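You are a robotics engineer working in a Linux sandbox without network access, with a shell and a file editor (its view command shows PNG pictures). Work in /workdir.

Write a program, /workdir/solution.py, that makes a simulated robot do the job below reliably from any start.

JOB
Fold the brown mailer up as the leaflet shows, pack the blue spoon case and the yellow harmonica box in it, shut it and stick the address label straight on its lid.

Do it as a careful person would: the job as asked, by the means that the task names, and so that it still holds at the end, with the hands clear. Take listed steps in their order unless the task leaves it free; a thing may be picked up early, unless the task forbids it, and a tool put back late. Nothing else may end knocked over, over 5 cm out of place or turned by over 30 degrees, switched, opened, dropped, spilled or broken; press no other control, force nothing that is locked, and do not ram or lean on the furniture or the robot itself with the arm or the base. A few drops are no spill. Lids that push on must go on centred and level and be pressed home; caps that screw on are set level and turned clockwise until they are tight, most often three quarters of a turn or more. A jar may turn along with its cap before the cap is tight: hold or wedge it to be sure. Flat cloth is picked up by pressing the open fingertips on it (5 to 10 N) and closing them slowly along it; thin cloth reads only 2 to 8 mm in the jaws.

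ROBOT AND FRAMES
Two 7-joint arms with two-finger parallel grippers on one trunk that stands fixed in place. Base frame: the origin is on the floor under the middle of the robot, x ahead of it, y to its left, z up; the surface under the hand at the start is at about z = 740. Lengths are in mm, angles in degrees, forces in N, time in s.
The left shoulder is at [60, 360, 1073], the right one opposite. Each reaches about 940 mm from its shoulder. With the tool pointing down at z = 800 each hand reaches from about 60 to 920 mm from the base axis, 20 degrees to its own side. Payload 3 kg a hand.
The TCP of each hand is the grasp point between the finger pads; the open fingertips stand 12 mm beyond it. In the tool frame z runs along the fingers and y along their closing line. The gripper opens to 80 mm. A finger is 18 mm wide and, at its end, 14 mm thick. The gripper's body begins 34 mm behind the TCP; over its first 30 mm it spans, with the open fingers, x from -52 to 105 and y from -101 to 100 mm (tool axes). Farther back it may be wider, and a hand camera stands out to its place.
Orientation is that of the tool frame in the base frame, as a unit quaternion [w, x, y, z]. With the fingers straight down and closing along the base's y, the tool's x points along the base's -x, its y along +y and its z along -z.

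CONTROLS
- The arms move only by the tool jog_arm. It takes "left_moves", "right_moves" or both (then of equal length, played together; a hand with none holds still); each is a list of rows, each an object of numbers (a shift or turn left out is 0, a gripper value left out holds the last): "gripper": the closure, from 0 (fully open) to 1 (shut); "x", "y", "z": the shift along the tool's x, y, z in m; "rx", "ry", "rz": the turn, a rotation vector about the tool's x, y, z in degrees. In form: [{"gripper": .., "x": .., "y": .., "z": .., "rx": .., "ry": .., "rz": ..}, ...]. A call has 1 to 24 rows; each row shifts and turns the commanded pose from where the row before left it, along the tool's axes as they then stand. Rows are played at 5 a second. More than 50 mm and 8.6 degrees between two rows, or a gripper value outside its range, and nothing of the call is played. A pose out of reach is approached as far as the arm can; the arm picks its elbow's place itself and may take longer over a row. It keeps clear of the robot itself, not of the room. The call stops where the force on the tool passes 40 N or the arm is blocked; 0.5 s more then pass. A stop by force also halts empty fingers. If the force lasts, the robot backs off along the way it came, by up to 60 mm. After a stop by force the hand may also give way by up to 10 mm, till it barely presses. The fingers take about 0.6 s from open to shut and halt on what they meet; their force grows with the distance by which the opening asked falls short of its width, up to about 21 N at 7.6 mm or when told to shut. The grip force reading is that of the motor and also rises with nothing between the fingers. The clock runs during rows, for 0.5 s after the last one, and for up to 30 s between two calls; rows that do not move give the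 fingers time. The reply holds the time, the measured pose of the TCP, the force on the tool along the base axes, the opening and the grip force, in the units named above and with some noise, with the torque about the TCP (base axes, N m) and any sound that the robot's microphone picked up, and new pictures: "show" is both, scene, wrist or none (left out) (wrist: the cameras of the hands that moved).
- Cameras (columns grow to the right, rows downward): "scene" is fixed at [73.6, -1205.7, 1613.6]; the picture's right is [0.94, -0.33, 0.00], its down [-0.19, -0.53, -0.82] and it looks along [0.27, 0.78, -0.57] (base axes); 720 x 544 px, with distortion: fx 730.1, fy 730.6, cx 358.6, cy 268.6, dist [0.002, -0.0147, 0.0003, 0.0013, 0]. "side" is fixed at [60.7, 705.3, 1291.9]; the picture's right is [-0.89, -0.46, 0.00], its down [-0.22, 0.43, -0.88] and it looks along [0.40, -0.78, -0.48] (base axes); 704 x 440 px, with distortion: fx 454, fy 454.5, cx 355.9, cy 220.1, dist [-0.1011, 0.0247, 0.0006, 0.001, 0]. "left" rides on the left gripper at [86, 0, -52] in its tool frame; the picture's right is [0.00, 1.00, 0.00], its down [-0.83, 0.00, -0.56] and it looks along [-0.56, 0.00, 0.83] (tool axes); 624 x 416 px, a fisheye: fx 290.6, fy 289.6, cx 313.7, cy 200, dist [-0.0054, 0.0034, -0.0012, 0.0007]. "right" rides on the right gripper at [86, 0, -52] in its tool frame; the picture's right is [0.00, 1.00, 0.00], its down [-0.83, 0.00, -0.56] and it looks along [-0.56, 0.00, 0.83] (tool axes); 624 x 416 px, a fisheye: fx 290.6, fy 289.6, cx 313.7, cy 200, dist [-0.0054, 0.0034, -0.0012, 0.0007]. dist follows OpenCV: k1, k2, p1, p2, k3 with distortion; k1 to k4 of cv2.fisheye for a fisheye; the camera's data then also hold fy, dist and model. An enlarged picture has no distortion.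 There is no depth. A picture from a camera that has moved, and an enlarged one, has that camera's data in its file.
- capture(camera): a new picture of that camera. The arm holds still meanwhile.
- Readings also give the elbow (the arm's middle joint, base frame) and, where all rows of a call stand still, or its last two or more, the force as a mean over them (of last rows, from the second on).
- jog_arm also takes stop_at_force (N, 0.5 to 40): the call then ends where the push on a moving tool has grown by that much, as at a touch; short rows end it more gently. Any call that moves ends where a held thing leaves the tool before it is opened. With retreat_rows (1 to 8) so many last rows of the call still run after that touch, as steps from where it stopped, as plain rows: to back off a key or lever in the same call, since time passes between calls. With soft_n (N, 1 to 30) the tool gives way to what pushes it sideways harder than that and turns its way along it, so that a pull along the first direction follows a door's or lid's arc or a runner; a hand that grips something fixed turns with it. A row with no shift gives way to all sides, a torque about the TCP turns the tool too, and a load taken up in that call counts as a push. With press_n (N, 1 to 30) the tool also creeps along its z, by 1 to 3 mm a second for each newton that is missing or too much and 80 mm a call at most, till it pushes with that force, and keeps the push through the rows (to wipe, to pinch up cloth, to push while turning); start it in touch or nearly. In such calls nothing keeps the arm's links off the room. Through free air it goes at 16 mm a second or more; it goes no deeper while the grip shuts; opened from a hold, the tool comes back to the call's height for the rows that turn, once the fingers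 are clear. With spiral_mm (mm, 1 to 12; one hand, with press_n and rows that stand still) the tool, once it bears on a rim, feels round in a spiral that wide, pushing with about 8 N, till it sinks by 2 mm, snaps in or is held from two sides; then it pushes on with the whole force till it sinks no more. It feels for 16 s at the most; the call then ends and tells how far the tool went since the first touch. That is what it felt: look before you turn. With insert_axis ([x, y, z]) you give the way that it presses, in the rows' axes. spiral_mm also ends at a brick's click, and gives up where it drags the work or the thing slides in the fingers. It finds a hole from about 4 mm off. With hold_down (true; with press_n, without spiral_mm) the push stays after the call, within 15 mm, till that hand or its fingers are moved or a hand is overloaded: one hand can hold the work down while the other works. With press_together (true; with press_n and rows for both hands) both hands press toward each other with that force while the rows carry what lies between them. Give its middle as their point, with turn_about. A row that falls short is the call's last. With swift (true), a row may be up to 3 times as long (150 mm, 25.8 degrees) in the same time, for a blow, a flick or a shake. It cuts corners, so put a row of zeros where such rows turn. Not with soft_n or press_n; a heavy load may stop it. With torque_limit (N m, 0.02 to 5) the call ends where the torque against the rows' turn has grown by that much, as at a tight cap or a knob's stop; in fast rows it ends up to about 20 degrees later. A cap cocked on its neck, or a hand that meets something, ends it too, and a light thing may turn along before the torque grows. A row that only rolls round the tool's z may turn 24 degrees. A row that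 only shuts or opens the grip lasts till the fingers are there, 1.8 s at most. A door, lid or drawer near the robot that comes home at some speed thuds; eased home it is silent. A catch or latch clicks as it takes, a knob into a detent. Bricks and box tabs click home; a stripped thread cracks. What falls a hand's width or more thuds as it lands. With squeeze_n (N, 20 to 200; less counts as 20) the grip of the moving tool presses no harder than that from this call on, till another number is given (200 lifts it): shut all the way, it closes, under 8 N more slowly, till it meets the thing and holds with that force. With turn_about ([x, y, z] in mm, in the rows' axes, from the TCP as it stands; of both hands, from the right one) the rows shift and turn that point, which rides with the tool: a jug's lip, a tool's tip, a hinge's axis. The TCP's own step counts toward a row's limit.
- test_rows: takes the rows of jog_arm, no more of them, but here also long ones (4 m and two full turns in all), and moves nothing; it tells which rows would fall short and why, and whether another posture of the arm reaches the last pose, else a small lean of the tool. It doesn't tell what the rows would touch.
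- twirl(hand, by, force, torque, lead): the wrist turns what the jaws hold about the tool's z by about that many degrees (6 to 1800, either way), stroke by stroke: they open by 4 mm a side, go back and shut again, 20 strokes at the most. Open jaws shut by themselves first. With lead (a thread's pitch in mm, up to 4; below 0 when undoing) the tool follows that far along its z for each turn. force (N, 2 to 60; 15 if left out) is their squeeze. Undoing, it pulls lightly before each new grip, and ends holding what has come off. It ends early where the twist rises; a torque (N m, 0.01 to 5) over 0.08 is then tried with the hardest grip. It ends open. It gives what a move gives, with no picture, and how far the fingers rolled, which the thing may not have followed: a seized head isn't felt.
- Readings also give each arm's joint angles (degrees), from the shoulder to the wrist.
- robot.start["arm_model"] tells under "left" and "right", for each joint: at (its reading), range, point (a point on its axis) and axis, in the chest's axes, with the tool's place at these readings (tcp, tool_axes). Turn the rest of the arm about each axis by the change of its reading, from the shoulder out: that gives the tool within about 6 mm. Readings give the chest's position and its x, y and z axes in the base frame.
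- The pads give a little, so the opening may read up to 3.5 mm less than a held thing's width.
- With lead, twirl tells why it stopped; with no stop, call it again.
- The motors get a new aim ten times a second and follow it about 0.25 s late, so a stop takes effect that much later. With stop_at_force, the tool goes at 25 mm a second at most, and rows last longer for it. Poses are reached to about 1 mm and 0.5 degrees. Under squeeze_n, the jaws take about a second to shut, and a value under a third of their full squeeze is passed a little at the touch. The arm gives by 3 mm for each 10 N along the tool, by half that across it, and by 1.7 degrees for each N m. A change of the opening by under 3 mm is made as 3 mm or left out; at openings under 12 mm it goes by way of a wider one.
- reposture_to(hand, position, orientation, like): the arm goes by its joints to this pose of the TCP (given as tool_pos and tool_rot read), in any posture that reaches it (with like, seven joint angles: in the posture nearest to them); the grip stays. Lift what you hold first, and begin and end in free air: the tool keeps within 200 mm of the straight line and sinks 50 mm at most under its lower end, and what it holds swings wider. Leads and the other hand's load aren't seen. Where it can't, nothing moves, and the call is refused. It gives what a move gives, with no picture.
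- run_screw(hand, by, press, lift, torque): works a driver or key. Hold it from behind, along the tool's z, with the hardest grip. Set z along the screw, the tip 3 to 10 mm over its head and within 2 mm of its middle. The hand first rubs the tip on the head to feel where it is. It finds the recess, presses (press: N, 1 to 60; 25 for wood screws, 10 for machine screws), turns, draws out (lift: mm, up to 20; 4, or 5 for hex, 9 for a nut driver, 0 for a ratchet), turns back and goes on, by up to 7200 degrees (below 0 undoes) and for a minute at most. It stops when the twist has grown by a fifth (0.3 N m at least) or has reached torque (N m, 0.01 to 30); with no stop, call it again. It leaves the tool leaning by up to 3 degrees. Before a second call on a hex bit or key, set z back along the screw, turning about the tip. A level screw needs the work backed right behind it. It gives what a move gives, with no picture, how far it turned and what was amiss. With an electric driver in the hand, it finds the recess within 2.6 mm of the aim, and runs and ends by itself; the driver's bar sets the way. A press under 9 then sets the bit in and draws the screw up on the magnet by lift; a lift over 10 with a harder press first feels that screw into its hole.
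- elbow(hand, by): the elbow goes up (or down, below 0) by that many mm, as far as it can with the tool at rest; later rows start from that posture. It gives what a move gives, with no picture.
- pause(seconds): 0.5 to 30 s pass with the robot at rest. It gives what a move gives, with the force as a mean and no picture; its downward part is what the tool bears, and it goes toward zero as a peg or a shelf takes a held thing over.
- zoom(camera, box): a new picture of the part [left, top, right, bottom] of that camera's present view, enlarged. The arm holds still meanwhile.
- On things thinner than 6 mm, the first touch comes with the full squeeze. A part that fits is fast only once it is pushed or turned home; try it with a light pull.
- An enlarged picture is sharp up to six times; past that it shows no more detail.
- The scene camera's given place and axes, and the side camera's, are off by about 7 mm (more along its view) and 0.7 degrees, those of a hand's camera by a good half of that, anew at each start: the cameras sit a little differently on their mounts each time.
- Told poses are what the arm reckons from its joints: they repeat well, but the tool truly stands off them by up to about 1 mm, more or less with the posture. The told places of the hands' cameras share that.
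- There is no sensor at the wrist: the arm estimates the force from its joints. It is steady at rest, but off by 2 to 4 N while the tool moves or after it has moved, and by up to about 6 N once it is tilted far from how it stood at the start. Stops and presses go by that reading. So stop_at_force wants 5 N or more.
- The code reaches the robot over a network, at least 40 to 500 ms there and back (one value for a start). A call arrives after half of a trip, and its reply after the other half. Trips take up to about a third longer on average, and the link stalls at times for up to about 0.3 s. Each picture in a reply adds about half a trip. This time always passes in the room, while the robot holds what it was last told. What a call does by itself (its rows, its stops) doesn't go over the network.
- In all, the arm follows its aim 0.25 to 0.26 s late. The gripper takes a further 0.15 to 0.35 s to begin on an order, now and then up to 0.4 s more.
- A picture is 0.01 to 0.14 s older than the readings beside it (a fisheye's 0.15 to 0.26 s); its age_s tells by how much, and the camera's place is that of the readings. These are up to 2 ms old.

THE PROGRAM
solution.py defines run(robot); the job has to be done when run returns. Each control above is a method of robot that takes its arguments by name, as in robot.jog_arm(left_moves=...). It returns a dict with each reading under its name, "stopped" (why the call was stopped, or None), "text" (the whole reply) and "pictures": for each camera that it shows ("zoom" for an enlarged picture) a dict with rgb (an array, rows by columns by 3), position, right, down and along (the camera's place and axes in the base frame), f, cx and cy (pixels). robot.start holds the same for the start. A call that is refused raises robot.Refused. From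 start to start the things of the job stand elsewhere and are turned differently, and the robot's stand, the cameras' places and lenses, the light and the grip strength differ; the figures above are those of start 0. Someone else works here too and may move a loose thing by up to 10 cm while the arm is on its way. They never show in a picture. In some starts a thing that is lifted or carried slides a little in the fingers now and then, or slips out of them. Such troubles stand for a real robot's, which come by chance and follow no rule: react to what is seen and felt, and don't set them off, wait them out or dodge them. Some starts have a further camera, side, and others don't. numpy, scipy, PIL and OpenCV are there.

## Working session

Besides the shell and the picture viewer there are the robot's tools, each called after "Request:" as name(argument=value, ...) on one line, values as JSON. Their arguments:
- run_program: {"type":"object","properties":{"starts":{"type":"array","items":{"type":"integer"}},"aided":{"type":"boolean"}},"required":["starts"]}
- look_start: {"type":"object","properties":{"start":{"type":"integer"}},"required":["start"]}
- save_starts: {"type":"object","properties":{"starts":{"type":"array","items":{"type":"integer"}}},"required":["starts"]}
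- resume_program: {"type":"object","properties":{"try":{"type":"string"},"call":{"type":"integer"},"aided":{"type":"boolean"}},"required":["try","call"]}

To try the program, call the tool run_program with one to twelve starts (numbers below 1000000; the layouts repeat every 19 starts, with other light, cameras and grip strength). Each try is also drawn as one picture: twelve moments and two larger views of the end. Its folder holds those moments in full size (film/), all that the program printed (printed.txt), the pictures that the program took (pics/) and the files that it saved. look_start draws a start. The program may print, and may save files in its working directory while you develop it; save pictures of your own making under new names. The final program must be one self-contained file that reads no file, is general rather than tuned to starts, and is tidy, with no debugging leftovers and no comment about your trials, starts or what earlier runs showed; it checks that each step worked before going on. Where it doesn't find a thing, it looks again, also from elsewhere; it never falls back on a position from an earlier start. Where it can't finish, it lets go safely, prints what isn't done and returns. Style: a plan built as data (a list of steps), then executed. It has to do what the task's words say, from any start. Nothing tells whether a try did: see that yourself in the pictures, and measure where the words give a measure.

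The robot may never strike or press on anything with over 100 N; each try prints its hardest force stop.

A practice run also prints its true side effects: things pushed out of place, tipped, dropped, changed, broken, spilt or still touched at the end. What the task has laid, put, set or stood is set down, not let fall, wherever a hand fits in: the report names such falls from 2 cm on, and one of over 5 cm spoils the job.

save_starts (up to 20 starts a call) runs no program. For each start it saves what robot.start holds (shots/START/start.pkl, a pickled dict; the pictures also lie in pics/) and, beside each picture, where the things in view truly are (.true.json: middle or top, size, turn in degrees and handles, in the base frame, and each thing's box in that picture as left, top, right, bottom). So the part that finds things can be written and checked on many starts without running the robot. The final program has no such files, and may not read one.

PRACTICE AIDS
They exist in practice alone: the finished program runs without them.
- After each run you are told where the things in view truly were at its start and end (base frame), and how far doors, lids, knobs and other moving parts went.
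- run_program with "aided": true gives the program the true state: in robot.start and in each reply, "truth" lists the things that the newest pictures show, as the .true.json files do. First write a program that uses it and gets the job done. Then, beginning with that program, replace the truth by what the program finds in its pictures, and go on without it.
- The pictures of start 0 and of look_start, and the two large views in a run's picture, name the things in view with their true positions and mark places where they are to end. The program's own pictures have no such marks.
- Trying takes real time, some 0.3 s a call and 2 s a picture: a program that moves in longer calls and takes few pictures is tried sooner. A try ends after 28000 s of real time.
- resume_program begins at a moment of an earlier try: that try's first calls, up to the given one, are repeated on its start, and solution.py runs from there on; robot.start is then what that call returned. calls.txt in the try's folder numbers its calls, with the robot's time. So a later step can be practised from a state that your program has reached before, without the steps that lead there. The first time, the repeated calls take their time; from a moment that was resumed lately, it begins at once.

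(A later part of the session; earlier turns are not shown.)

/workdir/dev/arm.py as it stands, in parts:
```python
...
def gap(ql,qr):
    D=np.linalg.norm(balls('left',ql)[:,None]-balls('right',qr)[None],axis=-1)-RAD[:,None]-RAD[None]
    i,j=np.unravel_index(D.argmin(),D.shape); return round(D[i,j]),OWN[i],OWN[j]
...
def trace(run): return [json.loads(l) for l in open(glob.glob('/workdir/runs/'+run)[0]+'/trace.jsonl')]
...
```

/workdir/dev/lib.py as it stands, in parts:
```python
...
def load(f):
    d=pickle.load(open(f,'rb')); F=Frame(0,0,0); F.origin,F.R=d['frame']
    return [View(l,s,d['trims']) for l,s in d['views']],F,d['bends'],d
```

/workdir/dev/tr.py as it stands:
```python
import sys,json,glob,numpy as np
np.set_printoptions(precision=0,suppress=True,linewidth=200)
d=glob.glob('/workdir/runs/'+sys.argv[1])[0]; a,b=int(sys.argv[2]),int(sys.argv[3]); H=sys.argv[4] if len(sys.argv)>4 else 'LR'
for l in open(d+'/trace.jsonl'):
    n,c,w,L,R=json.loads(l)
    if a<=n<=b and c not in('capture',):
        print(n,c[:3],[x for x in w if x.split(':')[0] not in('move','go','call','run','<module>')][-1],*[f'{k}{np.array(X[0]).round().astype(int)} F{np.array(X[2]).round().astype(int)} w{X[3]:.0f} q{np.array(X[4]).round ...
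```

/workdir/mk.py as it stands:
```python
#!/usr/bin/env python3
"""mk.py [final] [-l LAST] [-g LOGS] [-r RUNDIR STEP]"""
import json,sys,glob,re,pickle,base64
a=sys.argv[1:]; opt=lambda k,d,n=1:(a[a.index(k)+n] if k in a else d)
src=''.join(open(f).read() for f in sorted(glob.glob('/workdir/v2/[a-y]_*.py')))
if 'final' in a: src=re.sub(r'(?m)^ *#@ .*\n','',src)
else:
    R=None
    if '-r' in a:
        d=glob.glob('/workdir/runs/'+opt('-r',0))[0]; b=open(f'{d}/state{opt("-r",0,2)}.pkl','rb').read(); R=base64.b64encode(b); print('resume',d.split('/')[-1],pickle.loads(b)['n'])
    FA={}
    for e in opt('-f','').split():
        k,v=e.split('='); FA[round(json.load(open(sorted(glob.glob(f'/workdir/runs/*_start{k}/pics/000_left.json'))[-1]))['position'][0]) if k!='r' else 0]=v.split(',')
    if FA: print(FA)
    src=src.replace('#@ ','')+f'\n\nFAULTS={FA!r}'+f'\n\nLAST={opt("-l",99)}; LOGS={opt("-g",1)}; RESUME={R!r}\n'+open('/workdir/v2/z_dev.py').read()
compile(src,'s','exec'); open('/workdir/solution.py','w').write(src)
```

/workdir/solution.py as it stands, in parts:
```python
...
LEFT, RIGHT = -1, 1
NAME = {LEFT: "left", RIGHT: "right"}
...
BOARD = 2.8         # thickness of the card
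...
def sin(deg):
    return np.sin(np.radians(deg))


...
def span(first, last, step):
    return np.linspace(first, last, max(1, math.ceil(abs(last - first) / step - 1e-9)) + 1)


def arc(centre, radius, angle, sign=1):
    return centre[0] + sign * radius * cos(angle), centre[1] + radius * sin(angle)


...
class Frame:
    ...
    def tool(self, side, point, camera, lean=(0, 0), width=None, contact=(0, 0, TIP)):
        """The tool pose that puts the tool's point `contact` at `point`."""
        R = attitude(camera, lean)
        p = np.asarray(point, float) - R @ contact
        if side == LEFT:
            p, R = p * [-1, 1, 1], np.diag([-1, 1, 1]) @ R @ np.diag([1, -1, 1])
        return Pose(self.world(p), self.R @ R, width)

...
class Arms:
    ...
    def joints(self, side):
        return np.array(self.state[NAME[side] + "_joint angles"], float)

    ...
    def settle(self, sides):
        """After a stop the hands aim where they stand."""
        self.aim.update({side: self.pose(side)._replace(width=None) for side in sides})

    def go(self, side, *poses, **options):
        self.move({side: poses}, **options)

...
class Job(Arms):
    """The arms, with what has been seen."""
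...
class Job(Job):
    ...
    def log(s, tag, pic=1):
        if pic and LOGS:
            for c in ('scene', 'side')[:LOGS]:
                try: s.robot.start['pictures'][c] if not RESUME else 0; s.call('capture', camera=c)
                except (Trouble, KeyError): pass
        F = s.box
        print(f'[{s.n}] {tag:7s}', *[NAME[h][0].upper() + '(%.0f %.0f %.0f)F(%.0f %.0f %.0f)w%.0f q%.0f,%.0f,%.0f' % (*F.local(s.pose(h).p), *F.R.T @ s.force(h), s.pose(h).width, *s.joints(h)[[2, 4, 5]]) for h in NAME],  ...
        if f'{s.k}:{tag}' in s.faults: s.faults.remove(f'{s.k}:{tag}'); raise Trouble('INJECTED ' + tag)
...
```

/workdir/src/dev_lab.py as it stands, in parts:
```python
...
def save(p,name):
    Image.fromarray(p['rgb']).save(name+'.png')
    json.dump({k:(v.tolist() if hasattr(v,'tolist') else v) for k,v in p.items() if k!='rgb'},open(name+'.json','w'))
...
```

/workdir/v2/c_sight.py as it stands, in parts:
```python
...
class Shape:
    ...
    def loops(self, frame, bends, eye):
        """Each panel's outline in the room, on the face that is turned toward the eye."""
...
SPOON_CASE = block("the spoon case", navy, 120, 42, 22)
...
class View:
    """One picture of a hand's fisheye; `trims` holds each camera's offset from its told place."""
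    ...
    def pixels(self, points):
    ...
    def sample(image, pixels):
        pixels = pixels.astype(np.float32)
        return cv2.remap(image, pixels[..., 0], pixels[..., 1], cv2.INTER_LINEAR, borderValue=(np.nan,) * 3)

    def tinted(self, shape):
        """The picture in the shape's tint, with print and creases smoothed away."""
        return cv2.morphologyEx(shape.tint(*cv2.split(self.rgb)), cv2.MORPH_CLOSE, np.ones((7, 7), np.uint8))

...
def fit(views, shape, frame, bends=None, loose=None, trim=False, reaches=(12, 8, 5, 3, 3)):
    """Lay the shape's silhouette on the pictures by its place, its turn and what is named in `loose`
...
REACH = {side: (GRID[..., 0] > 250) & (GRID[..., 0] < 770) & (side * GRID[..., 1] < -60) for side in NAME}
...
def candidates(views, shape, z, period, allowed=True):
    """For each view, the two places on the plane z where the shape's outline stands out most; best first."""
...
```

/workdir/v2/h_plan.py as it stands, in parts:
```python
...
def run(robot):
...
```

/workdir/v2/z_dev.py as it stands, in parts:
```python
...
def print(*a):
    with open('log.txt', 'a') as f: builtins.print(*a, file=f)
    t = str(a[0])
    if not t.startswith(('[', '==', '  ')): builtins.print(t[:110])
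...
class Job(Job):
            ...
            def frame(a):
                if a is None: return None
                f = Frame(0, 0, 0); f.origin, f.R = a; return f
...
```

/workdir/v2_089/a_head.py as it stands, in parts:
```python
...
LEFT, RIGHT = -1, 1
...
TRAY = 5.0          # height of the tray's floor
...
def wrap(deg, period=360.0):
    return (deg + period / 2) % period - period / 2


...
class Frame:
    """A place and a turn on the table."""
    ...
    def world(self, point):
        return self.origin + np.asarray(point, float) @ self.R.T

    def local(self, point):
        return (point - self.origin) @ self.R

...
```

View /tmp/v.png

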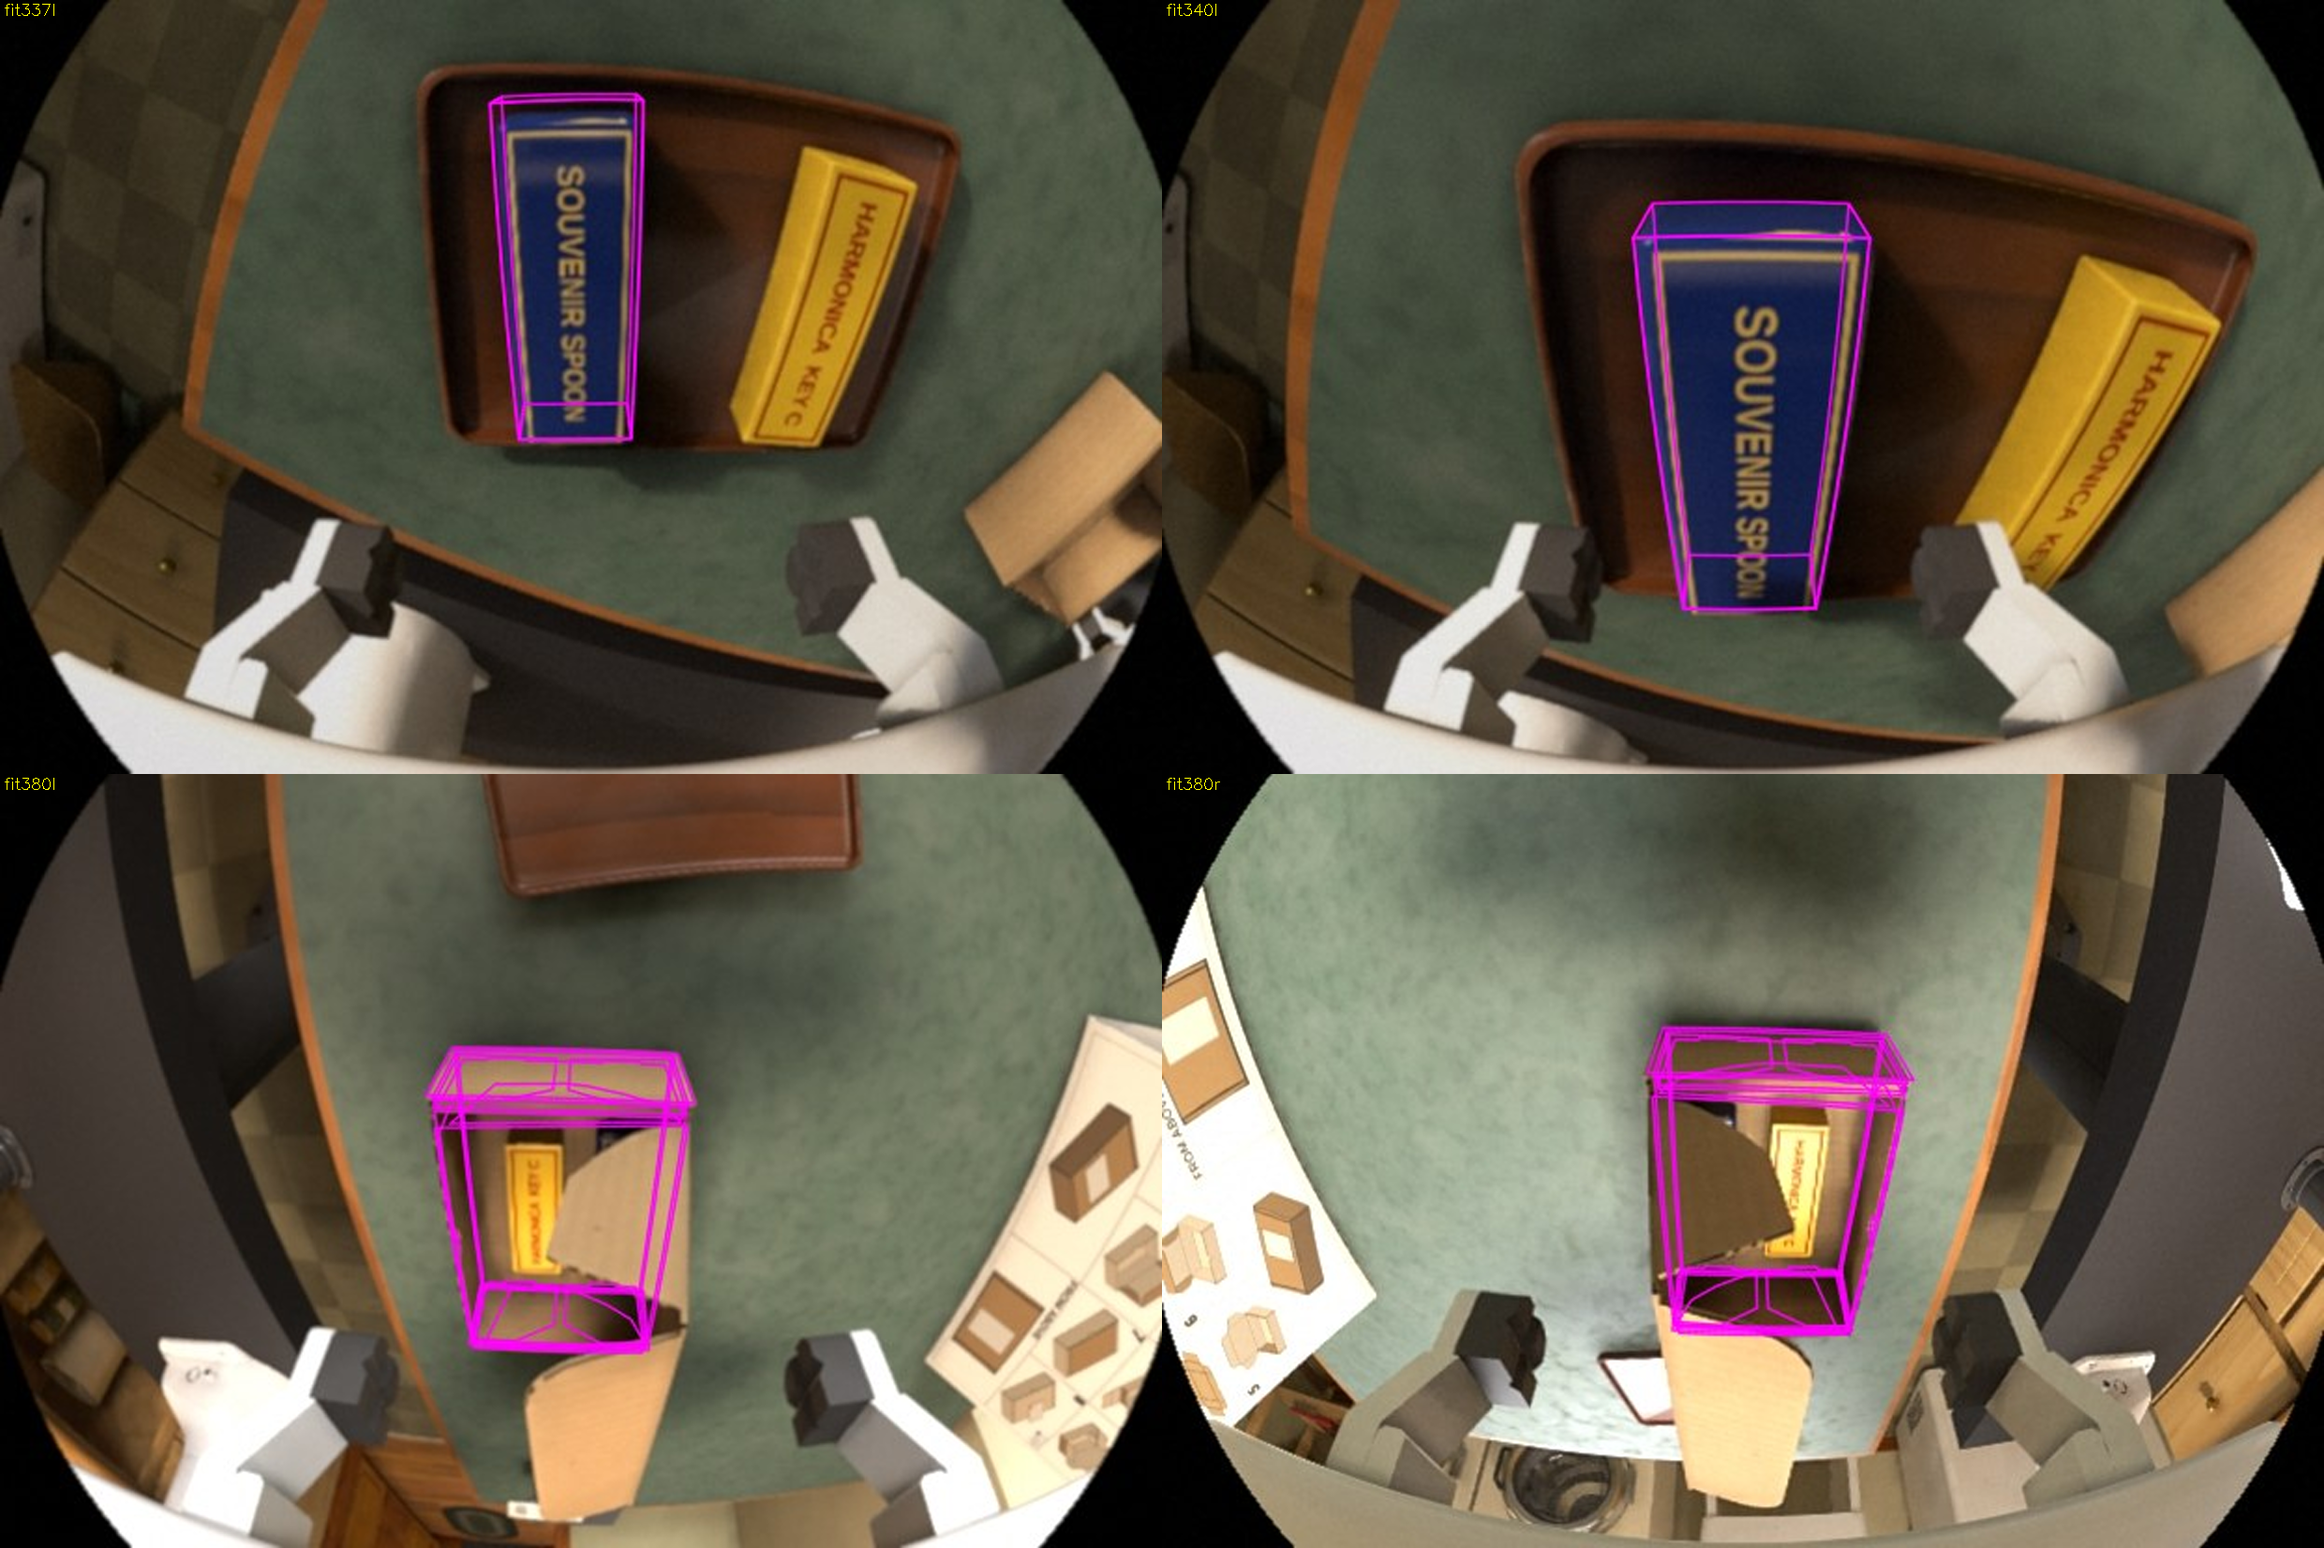

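```bash
cd /workdir && cat dev/lib.py; cat > dev/spoon.py <<'E'
"""spoon case / harmonica detection on the saved 'above' and close views"""
import sys,json,re; A=sys.argv[1:]
exec(open('/workdir/dev/lib.py').read())
from PIL import Image
from multiprocessing import Pool
exec(open('/tmp/patch.py').read())
TRUE={'the spoon case': 'blue spoon case', 'the harmonica box': 'yellow harmonica box'}
def one(run):
    out=[]; fs=sorted(glob.glob(run+'/fit*.pkl')); d0=pickle.load(open(fs[0],'rb')); trims=d0['trims']; t=None
    for f in fs:
        d=pickle.load(open(f,'rb'))
        if 'blue spoon case' in d['truth']: t=d['truth']['blue spoon case']; break
    if t is None: return []
    T=Frame(*t['centre'][:2],t['yaw'],TRAY); n=0
    for p in sorted(glob.glob(run+'/pics/*_left.png')):
        lens=json.load(open(p[:-4]+'.json')); pos=np.array(lens['position'])
        if np.linalg.norm(pos[:2]-T.origin[:2])>150 or not 890<pos[2]<940: continue
        lens['rgb']=np.array(Image.open(p).convert('RGB')); v=View(lens,LEFT,trims)
        u=v.sample(v.rgb,v.pixels(T.world(np.array([[[50,0,22],[-50,0,22],[30,12,22],[0,12,22]]],float))))[0]
        if (u[:,2]>u[:,0]).sum()<2: continue
        fits=[fit([view],SPOON_CASE,start,reaches=(8,5,3,3)) for start,view in candidates([v],SPOON_CASE,TRAY,180,REACH[LEFT])[:4]]
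        r=max(fits,key=lambda f:f.support['all']); e=T.local(r.frame.origin)
        out.append((run[-11:],p[-12:-9],r.support['all'],e[0],e[1],wrap(r.frame.yaw-T.yaw,180),sorted(f.support['all'] for f in fits)[0])); n+=1
        if n>=3: break
    return out
runs=[r for r in sorted(glob.glob('/workdir/runs/0[89]*')) if glob.glob(r+'/state12.pkl')]
R=sum(Pool(8).map(one,runs),[]); X=np.array([r[2:] for r in R]); print(len(R))
np.set_printoptions(precision=2)
print('support',np.percentile(X[:,0],[0,5,25,50]),'err',np.percentile(np.abs(X[:,1:4]),[50,90,100],axis=0).T.tolist(),'other',X[:,4].max())
for r in sorted(R,key=lambda r:r[2])[:7]: print(r[:2],np.array(r[2:]))
E
: > /tmp/patch.py; python3 dev/spoon.py
cat > /tmp/patch.py <<'E'
def navy(red, green, blue):
    body = np.clip(blue - red, 0, 25)
    gilt = np.clip(np.minimum(green - 0.72 * red, red - green + 10) * 2, 0, 25)
    return np.maximum(body, np.minimum(gilt, cv2.dilate(body, np.ones((9, 9), np.uint8))))
SPOON_CASE.tint=navy
E
python3 dev/spoon.py
```

```text
import glob,pickle,sys
exec(''.join(open(f).read() for f in sorted(glob.glob('/workdir/v2/[a-y]_*.py'))))
np.set_printoptions(precision=2, suppress=True, linewidth=170)
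def load(f):
    d=pickle.load(open(f,'rb')); F=Frame(0,0,0); F.origin,F.R=d['frame']
    return [View(l,s,d['trims']) for l,s in d['views']],F,d['bends'],d
42
support [0.28 0.42 0.72 0.75] err [[3.9704547505458923, 6.876092546761284, 28.02128599130074], [0.7409974478962822, 2.241518713326458, 6.090059009661636], [0.27472392041773475, 0.9300364437077517, 1.0272816844462795]] other 0.42105263157894735
('091_start67', '340') [ 0.28 28.02  0.78  0.39  0.08]
('091_start67', '354') [0.4  0.08 0.23 0.51 0.12]
('091_start67', '329') [ 0.41 -0.23  0.53  0.43  0.11]
('091_start58', '358') [ 0.58 -3.16 -0.47  0.45  0.4 ]
('089_start68', '341') [ 0.67 -6.89  1.14 -0.11  0.34]
('081_start29', '382') [ 0.68 -0.2   0.28 -0.27  0.12]
('091_start53', '386') [ 0.69 -1.09  1.18  0.42  0.4 ]
42
support [0.54 0.63 0.71 0.78] err [[0.6317910889177198, 3.184870388582162, 4.828094646494044], [0.7872200424520479, 1.990525455928959, 5.864084723914857], [0.2842213748083111, 0.9500414740548307, 1.1437847317919818]] other 0.48148148148148145
('091_start58', '358') [ 0.54 -0.2  -1.37  0.84  0.45]
('091_start67', '340') [ 0.57 -0.58 -0.19 -0.32  0.28]
('091_start52', '441') [ 0.63 -0.47  0.49  0.25  0.37]
('091_start67', '329') [ 0.64 -0.6  -0.2  -0.14  0.3 ]
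('090_start62', '353') [ 0.65 -0.73 -1.07  0.49  0.38]
('090_start62', '346') [ 0.69 -1.45 -0.13  0.31  0.37]
('089_start68', '347') [ 0.69 -0.99  0.5  -0.08  0.27]
```

```bash
cd /workdir && cat > /tmp/t.py <<'E'
import json
exec(open('/workdir/dev/lib.py').read()); exec(open('/tmp/patch.py').read())
from PIL import Image
rows=[]
for run,k in (('091_start58','358'),('091_start67','340'),('091_start52','441')):
    p=f'runs/{run}/pics/{k}_left.png'; lens=json.load(open(p[:-4]+'.json')); lens['rgb']=np.array(Image.open(p).convert('RGB'))
    v=View(lens,LEFT,pickle.load(open(sorted(glob.glob(f'runs/{run}/fit*.pkl'))[0],'rb'))['trims'])
    im=lens['rgb'].copy(); t=np.uint8(np.dstack([v.tinted(SPOON_CASE)*10]*3))
    for start,view in candidates([v],SPOON_CASE,TRAY,180,REACH[LEFT]):
        r=fit([v],SPOON_CASE,start,reaches=(8,5,3,3))
        for l in SPOON_CASE.loops(r.frame,{},v.eye): cv2.polylines(t,[np.round(v.pixels(l)*8).astype(np.int32)],True,(255,0,255),1,cv2.LINE_AA,3)
    rows.append(np.vstack([im[:300,110:520],t[:300,110:520]]))
Image.fromarray(np.hstack(rows)).save('/tmp/v.png')
E
python3 /tmp/t.py
```

```text
(no output)
```

View /tmp/v.png

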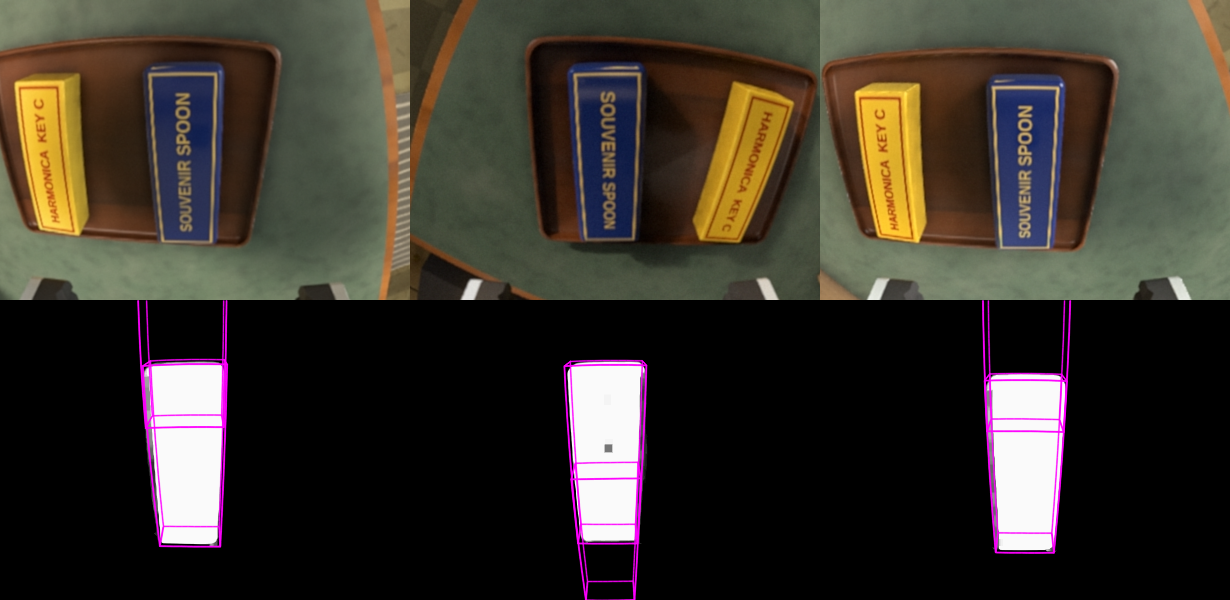

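```bash
cd /workdir && cp /tmp/patch.py /tmp/p0.py; for s in "118,40,22" "118,40.5,21" "117,39,21.5" "119,41,21"; do cp /tmp/p0.py /tmp/patch.py; echo "SPOON_CASE=block('the spoon case',navy,$s)" >> /tmp/patch.py; echo $s; python3 dev/spoon.py | sed -n 2p | sed -E 's/([0-9]\.[0-9]{2})[0-9]+/\1/g'; done
```

```text
118,40,22
support [0.65 0.73 0.78 0.85] err [[0.70, 2.12, 5.12], [0.65, 2.02, 5.86], [0.23, 0.92, 1.15]] other 0.50
118,40.5,21
support [0.68 0.71 0.79 0.84] err [[0.69, 1.95, 4.27], [0.64, 2.02, 5.90], [0.26, 0.91, 1.12]] other 0.48
117,39,21.5
support [0.63 0.74 0.82 0.87] err [[0.47, 2.39, 5.14], [0.83, 2.06, 5.86], [0.22, 0.94, 1.10]] other 0.48
119,41,21
support [0.63 0.7  0.77 0.81] err [[0.84, 2.30, 4.62], [0.63, 1.97, 5.88], [0.24, 0.94, 1.15]] other 0.48
```

```bash
cd /workdir && for d in runs/091_* runs/090_start5[0-4]; do echo -n "${d:5:3}_${d: -2} "; awk '/^== 4 /{f=1} /^== 5 /{f=0} f' $d/log.txt | grep -E "held  |over  " | sed -E 's/\[[0-9]+\] (held|over) +//; s/w[0-9]+//g; s/ R\(8. 2.*//' | cut -c1-130 | tr '\n' '|'; echo; done; for d in runs/091_*; do echo -n "${d: -2} "; awk '/^== 16 /{f=1} /^== 17 /{f=0} f' $d/log.txt | grep -E "44   |folded  " | head -2| sed -E 's/\[[0-9]+\] (44|folded) +//; s/w[0-9]+//g; s/ q[-0-9,]*//g' | cut -c1-110 | tr '\n' '|'; echo; done
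```

```text
091_50 L(-79 -8 17)F(-3 2 17) q56,-107,46|L(-79 -8 17)F(-1 0 15) q56,-107,46 R(72 5 200)F(2 2 -2) q34,71,39 box(-2 -0 1|1|0) ltop=1 back=107 lid=8|
091_52 L(-78 -9 17)F(-2 -1 15) q-38,-57,-5|L(-79 -7 17)F(-2 -0 17) q-41,-57,-8|L(-78 -7 17)F(1 1 17) q-40,-57,-8 R(73 5 199)F(-1 2 2) q24,70,39 box(-1 2 1|1|0) back=107 lid=8|
091_53 L(-78 -9 17)F(-4 -2 14) q147,11,-8|L(-78 -9 17)F(-2 -1 14) q147,11,-8 R(73 5 199)F(0 2 2) q21,72,40 box(-2 2 1|1|0) back=107 lid=8 ltop=1|
091_54 L(-77 -8 18)F(-2 1 18) q60,-108,53|L(-76 -8 18)F(-0 2 18) q60,-108,53 R(73 5 199)F(0 2 -0) q32,70,41 box(-1 1 1|1|0) back=107 lid=8|
091_56 L(-77 -8 18)F(-3 -2 15) q58,-108,49|L(-77 -7 18)F(1 0 13) q58,-108,49 R(72 5 200)F(2 2 3) q47,74,42 box(-2 2 1|1|0) back=107 ltop=1 lid=8 tuck=-4|
091_58 L(-78 -7 17)F(-1 -1 17) q-38,-53,-5|L(-77 -6 18)F(-2 1 16) q-38,-53,-5 R(73 5 199)F(-0 0 0) q32,69,41 box(-0 3 1|1|0) lid=8 back=108|
091_60 L(-76 -9 17)F(-2 -1 12) q61,-109,54|L(-75 -9 17)F(2 0 11) q61,-109,53 R(73 6 200)F(-1 4 2) q24,70,39 box(-2 0 1|1|0) ltop=1 lid=8 back=106|
091_61 L(-79 -8 17)F(-2 -0 15) q-27,-73,2|L(-78 -8 18)F(-0 1 15) q-27,-73,2 R(73 5 199)F(1 2 1) q29,70,41 box(-1 2 1|1|0) back=107 lid=8|
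091_63 L(-78 -9 17)F(-1 2 15) q60,-108,52|L(-78 -9 17)F(-1 2 15) q60,-108,52 R(73 5 199)F(-2 -1 -3) q31,72,39 box(-1 1 1|1|0) lid=8 back=107|
091_64 L(-77 -7 17)F(1 -3 12) q-1,-75,16|L(-77 -7 18)F(2 2 14) q-1,-76,16 R(73 6 201)F(2 5 1) q18,65,44 box(-2 2 1|1|0) ltop=1 lid=8 back=107|
091_66 L(-78 -10 17)F(-3 1 18) q-9,-72,12|L(-78 -9 17)F(-2 1 14) q-30,-45,2|L(-78 -8 17)F(-0 2 14) q-30,-45,2 R(72 6 199)F(3 2 2) q30,69,48 box(-0 3 1|1|0) lid=8 back=107|
091_67 L(-78 -9 18)F(0 1 16) q137,-49,-9|L(-77 -9 18)F(2 3 17) q137,-49,-9 R(73 5 200)F(0 2 1) q24,73,39 box(-0 2 1|1|0) lid=8 back=107|
090_50 L(-79 -6 17)F(-2 2 16) q51,-105,42|L(-79 -7 17)F(-3 3 19) q51,-105,42 R(72 6 199)F(2 2 -1) q40,71,39 box(-2 -0 1|1|0) ltop=1 back=106 lid=8|
090_51 L(-79 -10 18)F(-4 1 16) q58,-106,50|L(-78 -9 17)F(-2 1 16) q58,-106,50 R(73 4 200)F(-1 -0 -1) q23,70,40 box(-0 2 1|1|0) lid=8 back=107|
090_52 L(-77 -9 17)F(1 1 17) q139,-50,-8|L(-78 -8 17)F(-2 -0 20) q140,-50,-8 R(73 5 199)F(1 2 2) q31,72,40 box(-4 2 1|2|0) back=108 lid=8 ltop=1|
090_53 L(-78 -8 17)F(-3 -1 14) q142,-39,-5|L(-78 -8 17)F(-2 -0 14) q141,-39,-5 R(72 5 200)F(1 1 2) q21,72,41 box(-3 1 1|1|0) back=107 lid=8 ltop=1|
090_54 L(-77 -10 17)F(-2 -0 16) q139,-54,-8|L(-77 -9 17)F(2 1 15) q139,-54,-8 R(73 4 199)F(-0 1 1) q32,72,40 box(-1 2 1|1|0) back=108 lid=8|
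50 L(-99 -43 77)F(0 -0 10) R(12 -17 149)F(1 1 4) box(3 1 1|0|0) lid=43 tuck=52|L(-99 -43 77)F(0 1 8) R(11 -11 134)F(1 -5 4) box(3 1 1|0|0) linne=93 ltop=86 lid=47 tuck=108|
52 L(-100 -43 77)F(-0 -0 13) R(12 -16 149)F(-1 3 6) box(-0 2 1|-1|0) lid=43 tuck=51|L(-100 -43 78)F(0 1 11) R(11 -11 133)F(-0 -4 5) box(-0 2 1|-1|0) lid=48 tuck=107|
53 L(-99 -45 76)F(-3 -4 6) R(13 -8 158)F(1 12 24) box(4 -9 2|-5|0) lid=26 linne=85 ltop=96 tuck=71|L(-100 -45 77)F(-2 -3 -1) R(12 -6 138)F(5 5 13) box(3 -18 1|-9|0) tuck=134|
54 L(-100 -43 77)F(-1 1 8) R(12 -16 148)F(-2 2 -0) box(1 2 1|1|0) lid=44 tuck=60|L(-100 -43 77)F(-1 2 9) R(12 -10 133)F(2 -4 3) box(1 2 1|1|0) lid=48 tuck=107|
56 L(-99 -43 77)F(-1 1 9) R(13 -16 149)F(0 -1 4) box(1 2 1|-0|0) lid=43 tuck=52|L(-99 -43 77)F(-1 1 8) R(11 -11 133)F(1 -5 3) box(2 2 1|-0|0) linne=90 ltop=90 lid=48 tuck=105|
58 L(-99 -41 78)F(-1 -0 8) R(13 -16 149)F(-1 2 3) box(1 2 1|-1|0) tuck=50 lid=44|L(-99 -41 78)F(-0 1 7) R(12 -10 134)F(0 -4 3) box(1 3 1|0|0) tuck=106 lid=48 ltop=83 linne=96|
60 L(-100 -44 77)F(-2 -3 9) R(12 -15 148)F(-1 1 9) box(1 1 1|-0|0) lid=43 tuck=54|L(-100 -43 77)F(-0 -1 7) R(11 -9 133)F(1 -3 3) box(0 5 1|2|0) linne=91 ltop=88 lid=48 tuck=103|
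61 L(-98 -43 77)F(1 2 9) R(12 -16 148)F(0 -0 3) box(2 2 1|-0|0) tuck=63 lid=43|
63 L(-98 -43 77)F(-1 1 8) R(12 -16 148)F(-1 -2 -1) box(2 1 1|0|0) lid=43 tuck=63|L(-98 -42 77)F(-1 3 6) R(11 -9 133)F(-0 -5 2) box(1 5 1|2|0) lid=47 tuck=105|
64 L(-99 -42 77)F(-2 0 9) R(12 -16 150)F(-0 2 4) box(1 2 1|0|0) linne=90 ltop=89 tuck=53 lid=42|L(-99 -42 77)F(-2 2 8) R(12 -11 134)F(1 -4 5) box(2 1 1|-1|0) tuck=108 lid=47|
66 L(-100 -42 77)F(-2 -0 9) R(13 -16 149)F(-1 1 5) box(1 3 1|-0|0) lid=43 tuck=52 linne=93 ltop=86|L(-99 -41 77)F(-2 2 8) R(12 -10 134)F(1 -3 4) box(1 4 1|-0|0) lid=48 tuck=105 linne=92 ltop=87|
67 L(-100 -43 77)F(1 2 10) R(13 -16 149)F(0 -1 2) box(1 1 1|-0|0) lid=44 tuck=62|L(-100 -43 77)F(0 4 8) R(12 -10 134)F(2 -3 4) box(0 4 1|2|0) lid=48 tuck=102|
```

```bash
cd /workdir && cat dev/arm.py | head -50; cat > /tmp/t.py <<'E'
import json; __name__='x'
exec(open('/workdir/dev/arm.py').read())
for d in sorted(glob.glob('/workdir/runs/091_*'))+['/workdir/runs/089_start51','/workdir/runs/089_start56']:
    T=[json.loads(l) for l in open(d+'/trace.jsonl')]
    o=[]
    for n,c,w,L,R in T:
        if any(x.startswith('raise_back') for x in w) and c=='jog_arm' and R[0][2]>925 and L[0][2]<770:
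            g=gap(np.array(L[4]),np.array(R[4])); o.append(f'{n} z{R[0][2]:.0f} {g}')
    print(d[-11:],o[:4])
E
python3 /tmp/t.py
```

```text
"""offline: sphere model of the arms, a fake robot that plays rows, clearances"""
import sys,json,traceback; sys.path.insert(0,'/workdir/dev')
import kin
exec(open('/workdir/dev/lib.py').read())
np.set_printoptions(precision=0, suppress=True, linewidth=170)
S={2:[(0,0,-60,50),(0,0,-100,60),(80,60,0,52),(80,20,0,52)],3:[(0,0,20,52),(0,0,60,52),(-80,95,0,55),(-80,60,0,52)],
4:[(0,30,0,52),(0,75,0,50),(0,0,-220,55),(0,52,-180,42),(0,80,-140,32),(0,85,-110,32),(0,90,-80,32),(0,92,-50,34),(0,-5,0,48)],
5:[(45,0,0,45),(88,35,0,46),(88,0,0,46),(88,-15,0,46)],6:[(0,0,70,45),(20,40,80,24),(40,20,80,24),(40,60,85,20),(60,40,85,20)],
7:[(0,y,z,r) for y in(-75,-45,-15,15,45,75) for z,r in((-88,28),(-56,22))]+[(88,0,-55,22),(60,0,-82,10),(0,0,-10,22)]}
NM={2:'upper',3:'elbow',4:'fore',5:'l6',6:'l7',7:'hand'}
OWN=[f'{NM[k]}{i}' for k in S for i in range(len(S[k]))]; RAD=np.array([s[3] for k in S for s in S[k]],float)
def balls(h,q):
    F=kin.chain('right',q); return np.concatenate([np.array(S[k],float)[:,:3]@F[k][:3,:3].T+F[k][:3,3] for k in S])*[1,-1 if h=='left' else 1,1]
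def gap(ql,qr):
    D=np.linalg.norm(balls('left',ql)[:,None]-balls('right',qr)[None],axis=-1)-RAD[:,None]-RAD[None]
    i,j=np.unravel_index(D.argmin(),D.shape); return round(D[i,j]),OWN[i],OWN[j]
def cloud(box,bends):
    return np.concatenate(MAILER.loops(box,bends,UP*3000))
def card(h,q,box,bends,skip=()):
    P=cloud(box,bends); P=P+1e5*np.isin(MAILER.owner,skip)[:,None]; D=np.linalg.norm(balls(h,q)[:-1,None]-P[None],axis=-1)-RAD[:-1,None]
    i,j=np.unravel_index(D.argmin(),D.shape); return round(D[i,j]),OWN[i],MAILER.owner[j]
def solve(side,pose,q3=0,q0=None):
    h=NAME[side]; q=np.array(q0 if q0 is not None else [20,0,0,135,0,45,-70],float); q[2]=q3
    for i in range(150):
        J,F=kin.jac(h,q); T=F[-1]; e=np.r_[pose.p-T[:3,3],Rotation.from_matrix(pose.R@T[:3,:3].T).as_rotvec()*200]
        if np.linalg.norm(e)<.05: break
        e*=min(1,30/np.linalg.norm(e)); J[:,2]=0; q+=np.degrees(J.T@np.linalg.solve(J@J.T+4*np.eye(6),e))
    return q
def trace(run): return [json.loads(l) for l in open(glob.glob('/workdir/runs/'+run)[0]+'/trace.jsonl')]
if __name__=='__main__':
    for run in sys.argv[2:]:
        print(run); last=None
        for n,c,w,L,R in trace(run):
            g=gap(L[4],R[4]); w=[x for x in w if x.split(':')[0] not in('move','go','call','run','<module>','travel','press','grip','wait','rise','raise_elbow')]
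            if g[0]<int(sys.argv[1]) and c=='jog_arm': print('  ',n,w[-1:],g,np.array(L[4])[[2,4,5]],np.array(R[4])[[2,4,5]])
091_start50 ["97 z940 (95, 'hand10', 'hand14')"]
091_start52 ["117 z949 (133, 'hand10', 'hand14')", "151 z939 (93, 'hand10', 'hand14')"]
091_start53 ["103 z939 (93, 'hand10', 'hand14')"]
091_start54 ["99 z939 (93, 'hand10', 'hand14')"]
091_start56 ["97 z940 (93, 'hand10', 'hand14')"]
091_start58 ["119 z939 (93, 'hand10', 'hand14')"]
091_start60 ["97 z941 (93, 'hand10', 'hand14')"]
091_start61 ["115 z939 (94, 'hand10', 'hand14')"]
091_start63 ["100 z939 (93, 'hand10', 'hand14')"]
091_start64 ["98 z941 (94, 'hand10', 'hand14')"]
091_start66 ["103 z949 (134, 'hand10', 'hand14')", "136 z939 (93, 'hand10', 'hand14')"]
091_start67 ["99 z940 (92, 'hand10', 'hand14')"]
089_start51 ["108 z943 (81, 'hand10', 'hand14')", "141 z949 (117, 'l62', 'hand11')", "176 z941 (79, 'hand10', 'hand14')"]
089_start56 ["104 z945 (91, 'hand10', 'hand14')", "136 z939 (78, 'hand10', 'hand14')"]
```

```bash
cd /workdir && sed -n 112,120p runs/091_start52/calls.txt | cut -c1-160; python3 dev/tr.py 091_start52 108 117; ./mk.py -g 1 -r 091_start52 4 && cat >> solution.py <<'E'

def run(robot):
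    job = Job(robot); job.settle(NAME); box = job.box
    def behind(a, out=0):
        v, z = arc((64, BOARD / 2), 203, a)
        u, up = np.interp(a, [68, 90], [79, 65]), np.interp(a, [68, 90, 135], [-27, -5, 6])
        return box.tool(RIGHT, (u + out, v + 18 * sin(a), z + up), 0, (38, 0), 0)
    job.log('start', 0)
    try:
        for a in span(76, 112, 2):
            job.go(RIGHT, behind(a)); job.log(f'a{a:.0f}', 0); print('     ', job.joints(LEFT), job.state['left_ft_torque'])
    except Trouble as t: print('  ', t)
    job.log('end')
E
```

```text
112 177.7 s jog_arm
113 179.3 s jog_arm
114 180.7 s jog_arm
115 181.6 s jog_arm
116 185.3 s jog_arm
117 187.6 s jog_arm
118 188.8 s jog_arm
119 191.9 s jog_arm
120 193.1 s jog_arm
108 jog grip:186 L[367 31 788] F[-1 -1 0] w40 q[20 22 23 150 -6 4 -42] R[684 -123 822] F[0 0 0] w0 q[-5 42 22 104 40 37 -113]
109 jog release:867 L[367 38 831] F[0 -1 1] w40 q[8 13 34 152 0 10 -47] R[684 -124 821] F[0 -1 0] w0 q[-5 42 22 104 40 37 -113]
110 jog release:869 L[396 157 882] F[0 -2 0] w40 q[-11 -7 45 159 34 24 -86] R[684 -123 822] F[0 -1 2] w0 q[-5 42 22 104 40 37 -113]
111 jog travel:256 L[431 34 782] F[-1 -1 1] w70 q[27 26 10 135 -85 17 119] R[684 -123 822] F[-2 0 2] w0 q[-5 42 22 104 40 37 -113]
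112 jog press:277 L[422 34 762] F[-1 -1 1] w70 q[67 32 -29 136 -73 0 118] R[684 -123 822] F[-2 0 1] w0 q[-5 42 22 104 40 37 -113]
113 jog press:281 L[420 33 758] F[-2 -1 5] w70 q[74 34 -35 137 -65 -4 113] R[684 -123 822] F[-2 0 1] w0 q[-5 42 22 104 40 37 -113]
114 jog press:281 L[421 33 758] F[-1 1 12] w70 q[77 35 -38 139 -57 -5 106] R[684 -123 822] F[-1 0 1] w0 q[-5 42 22 104 40 37 -113]
115 jog press:281 L[421 33 757] F[-1 2 15] w70 q[77 35 -38 139 -57 -5 106] R[684 -123 822] F[-1 0 1] w0 q[-5 42 22 104 40 37 -113]
116 jog raise_back:935 L[421 33 758] F[-1 3 14] w70 q[77 35 -38 139 -57 -5 107] R[582 -125 917] F[1 -2 -1] w0 q[-10 18 29 127 50 38 -115]
117 jog raise_back:935 L[421 34 758] F[-3 -1 3] w70 q[77 35 -38 139 -57 -6 107] R[508 -115 949] F[0 -1 2] w0 q[-10 3 32 139 60 40 -118]
resume 091_start52 105
```

Request:
resume_program(try="091_start52", call=116, aided=true)

```text
start 52: the program ran to its end; ended at 200 s after 20 calls; force stops 0; side effects: sold box is still touched; sold box flap is still touched; sold box left side is still touched; picture: runs/092_start52/film.png
truly, at the start (base frame, mm): brown mailer middle [415.0, -95.0, 741.0], turned -61.0 degrees; blue spoon case middle [450.0, 367.0, 756.0], turned 145.0 degrees; brown mailer inside top [418.0, -93.0, 743.0], turned -61.0 degrees; yellow harmonica box middle [396.0, 298.0, 757.0], turned 138.0 degrees; address label middle [371.0, -423.0, 815.0], turned -87.0 degrees; brown mailer right inner wall middle [512.0, -268.0, 741.0], turned to 0.0 degrees (shut 90.0, open 0.0); brown mailer right back ear middle [558.0, -162.0, 741.0], turned to 0.0 degrees (shut 90.0, open 0.0); brown mailer right wall top middle [496.0, -240.0, 741.0], turned to 0.0 degrees (shut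 90.0, open 0.0); brown mailer right outer wall middle [480.0, -211.0, 741.0], turned to 0.0 degrees (shut 90.0, open 0.0); brown mailer right lid wing middle [634.0, -103.0, 741.0], turned to 0.0 degrees (shut 90.0, open 0.0); label feeder middle [406.0, -420.0, 777.0], turned -87.0 degrees; sold tray middle [423.0, 332.0, 745.0], turned 142.0 degrees; brown mailer right front ear middle [398.0, -252.0, 741.0], turned to -0.0 degrees (shut 90.0, open 0.0); brown mailer left lid wing middle [522.0, 96.0, 741.0], turned to 0.0 degrees (shut 90.0, open 0.0); brown mailer back wall middle [497.0, -49.0, 741.0], turned to -0.0 degrees (shut 90.0, open 0.0); brown mailer lid middle [577.0, -4.0, 741.0], turned to 0.0 degrees (shut 90.0, open 0.0)
truly, at the end (base frame, mm): brown mailer middle [434.0, -41.0, 741.0], turned -87.0 degrees; blue spoon case middle [450.0, 367.0, 756.0], turned 145.0 degrees; brown mailer inside top [438.0, -41.0, 743.0], turned -87.0 degrees; yellow harmonica box middle [396.0, 298.0, 757.0], turned 138.0 degrees; address label middle [371.0, -423.0, 815.0], turned -87.0 degrees; brown mailer left outer wall middle [427.0, 92.0, 741.0], turned to -0.0 degrees (shut 90.0, open 0.0); brown mailer tuck flap middle [415.0, -42.0, 934.0], turned to 1.3 degrees (shut 90.0, open 0.0); brown mailer left back ear middle [482.0, 90.0, 768.0], turned to -0.2 degrees (shut 90.0, open 0.0); brown mailer left front ear middle [349.0, 80.0, 769.0], turned to -25.3 degrees (shut 90.0, open 0.0); brown mailer left wall top middle [425.0, 124.0, 742.0], turned to 1.3 degrees (shut 90.0, open 0.0); brown mailer right lid wing middle [458.0, -154.0, 856.0], turned to -0.9 degrees (shut 90.0, open 0.0); brown mailer front wall middle [368.0, -45.0, 771.0], turned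 to 86.1 degrees (shut 90.0, open 0.0); brown mailer back wall middle [488.0, -38.0, 770.0], turned to 108.2 degrees (shut 90.0, open 0.0); brown mailer left lid wing middle [446.0, 74.0, 856.0], turned to 0.1 degrees (shut 90.0, open 0.0); brown mailer lid middle [453.0, -40.0, 854.0], turned to 6.8 degrees (shut 90.0, open 0.0); brown mailer left inner wall middle [423.0, 157.0, 742.0], turned to -0.0 degrees (shut 90.0, open 0.0)
truly, parts that move: brown mailer right inner wall turns from 90 (shut) to 0 (open) degrees: 0 at the start, 0 to 0 on the way, -0 at the end; brown mailer right back ear turns from 90 (shut) to 0 (open) degrees: 0 at the start, 0 to 0.2 on the way, 0.2 at the end; brown mailer right wall top turns from 90 (shut) to 0 (open) degrees: 0 at the start, 0 to 0 on the way, -0 at the end; brown mailer right outer wall turns from 90 (shut) to 0 (open) degrees: 0 at the start, 0 to 0.4 on the way, 0.4 at the end; brown mailer right lid wing turns from 90 (shut) to 0 (open) degrees: 0 at the start, -0.9 to 0.7 on the way, -0.9 at the end; brown mailer right front ear turns from 90 (shut) to 0 (open) degrees: -0 at the start, -56.9 to 0.2 on the way, -25.4 at the end; brown mailer left lid wing turns from 90 (shut) to 0 (open) degrees: 0 at the start, 0 to 1.4 on the way, 0.1 at the end; brown mailer back wall turns from 90 (shut) to 0 (open) degrees: -0 at the start, -0 to 108.2 on the way, 108.2 at the end
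```

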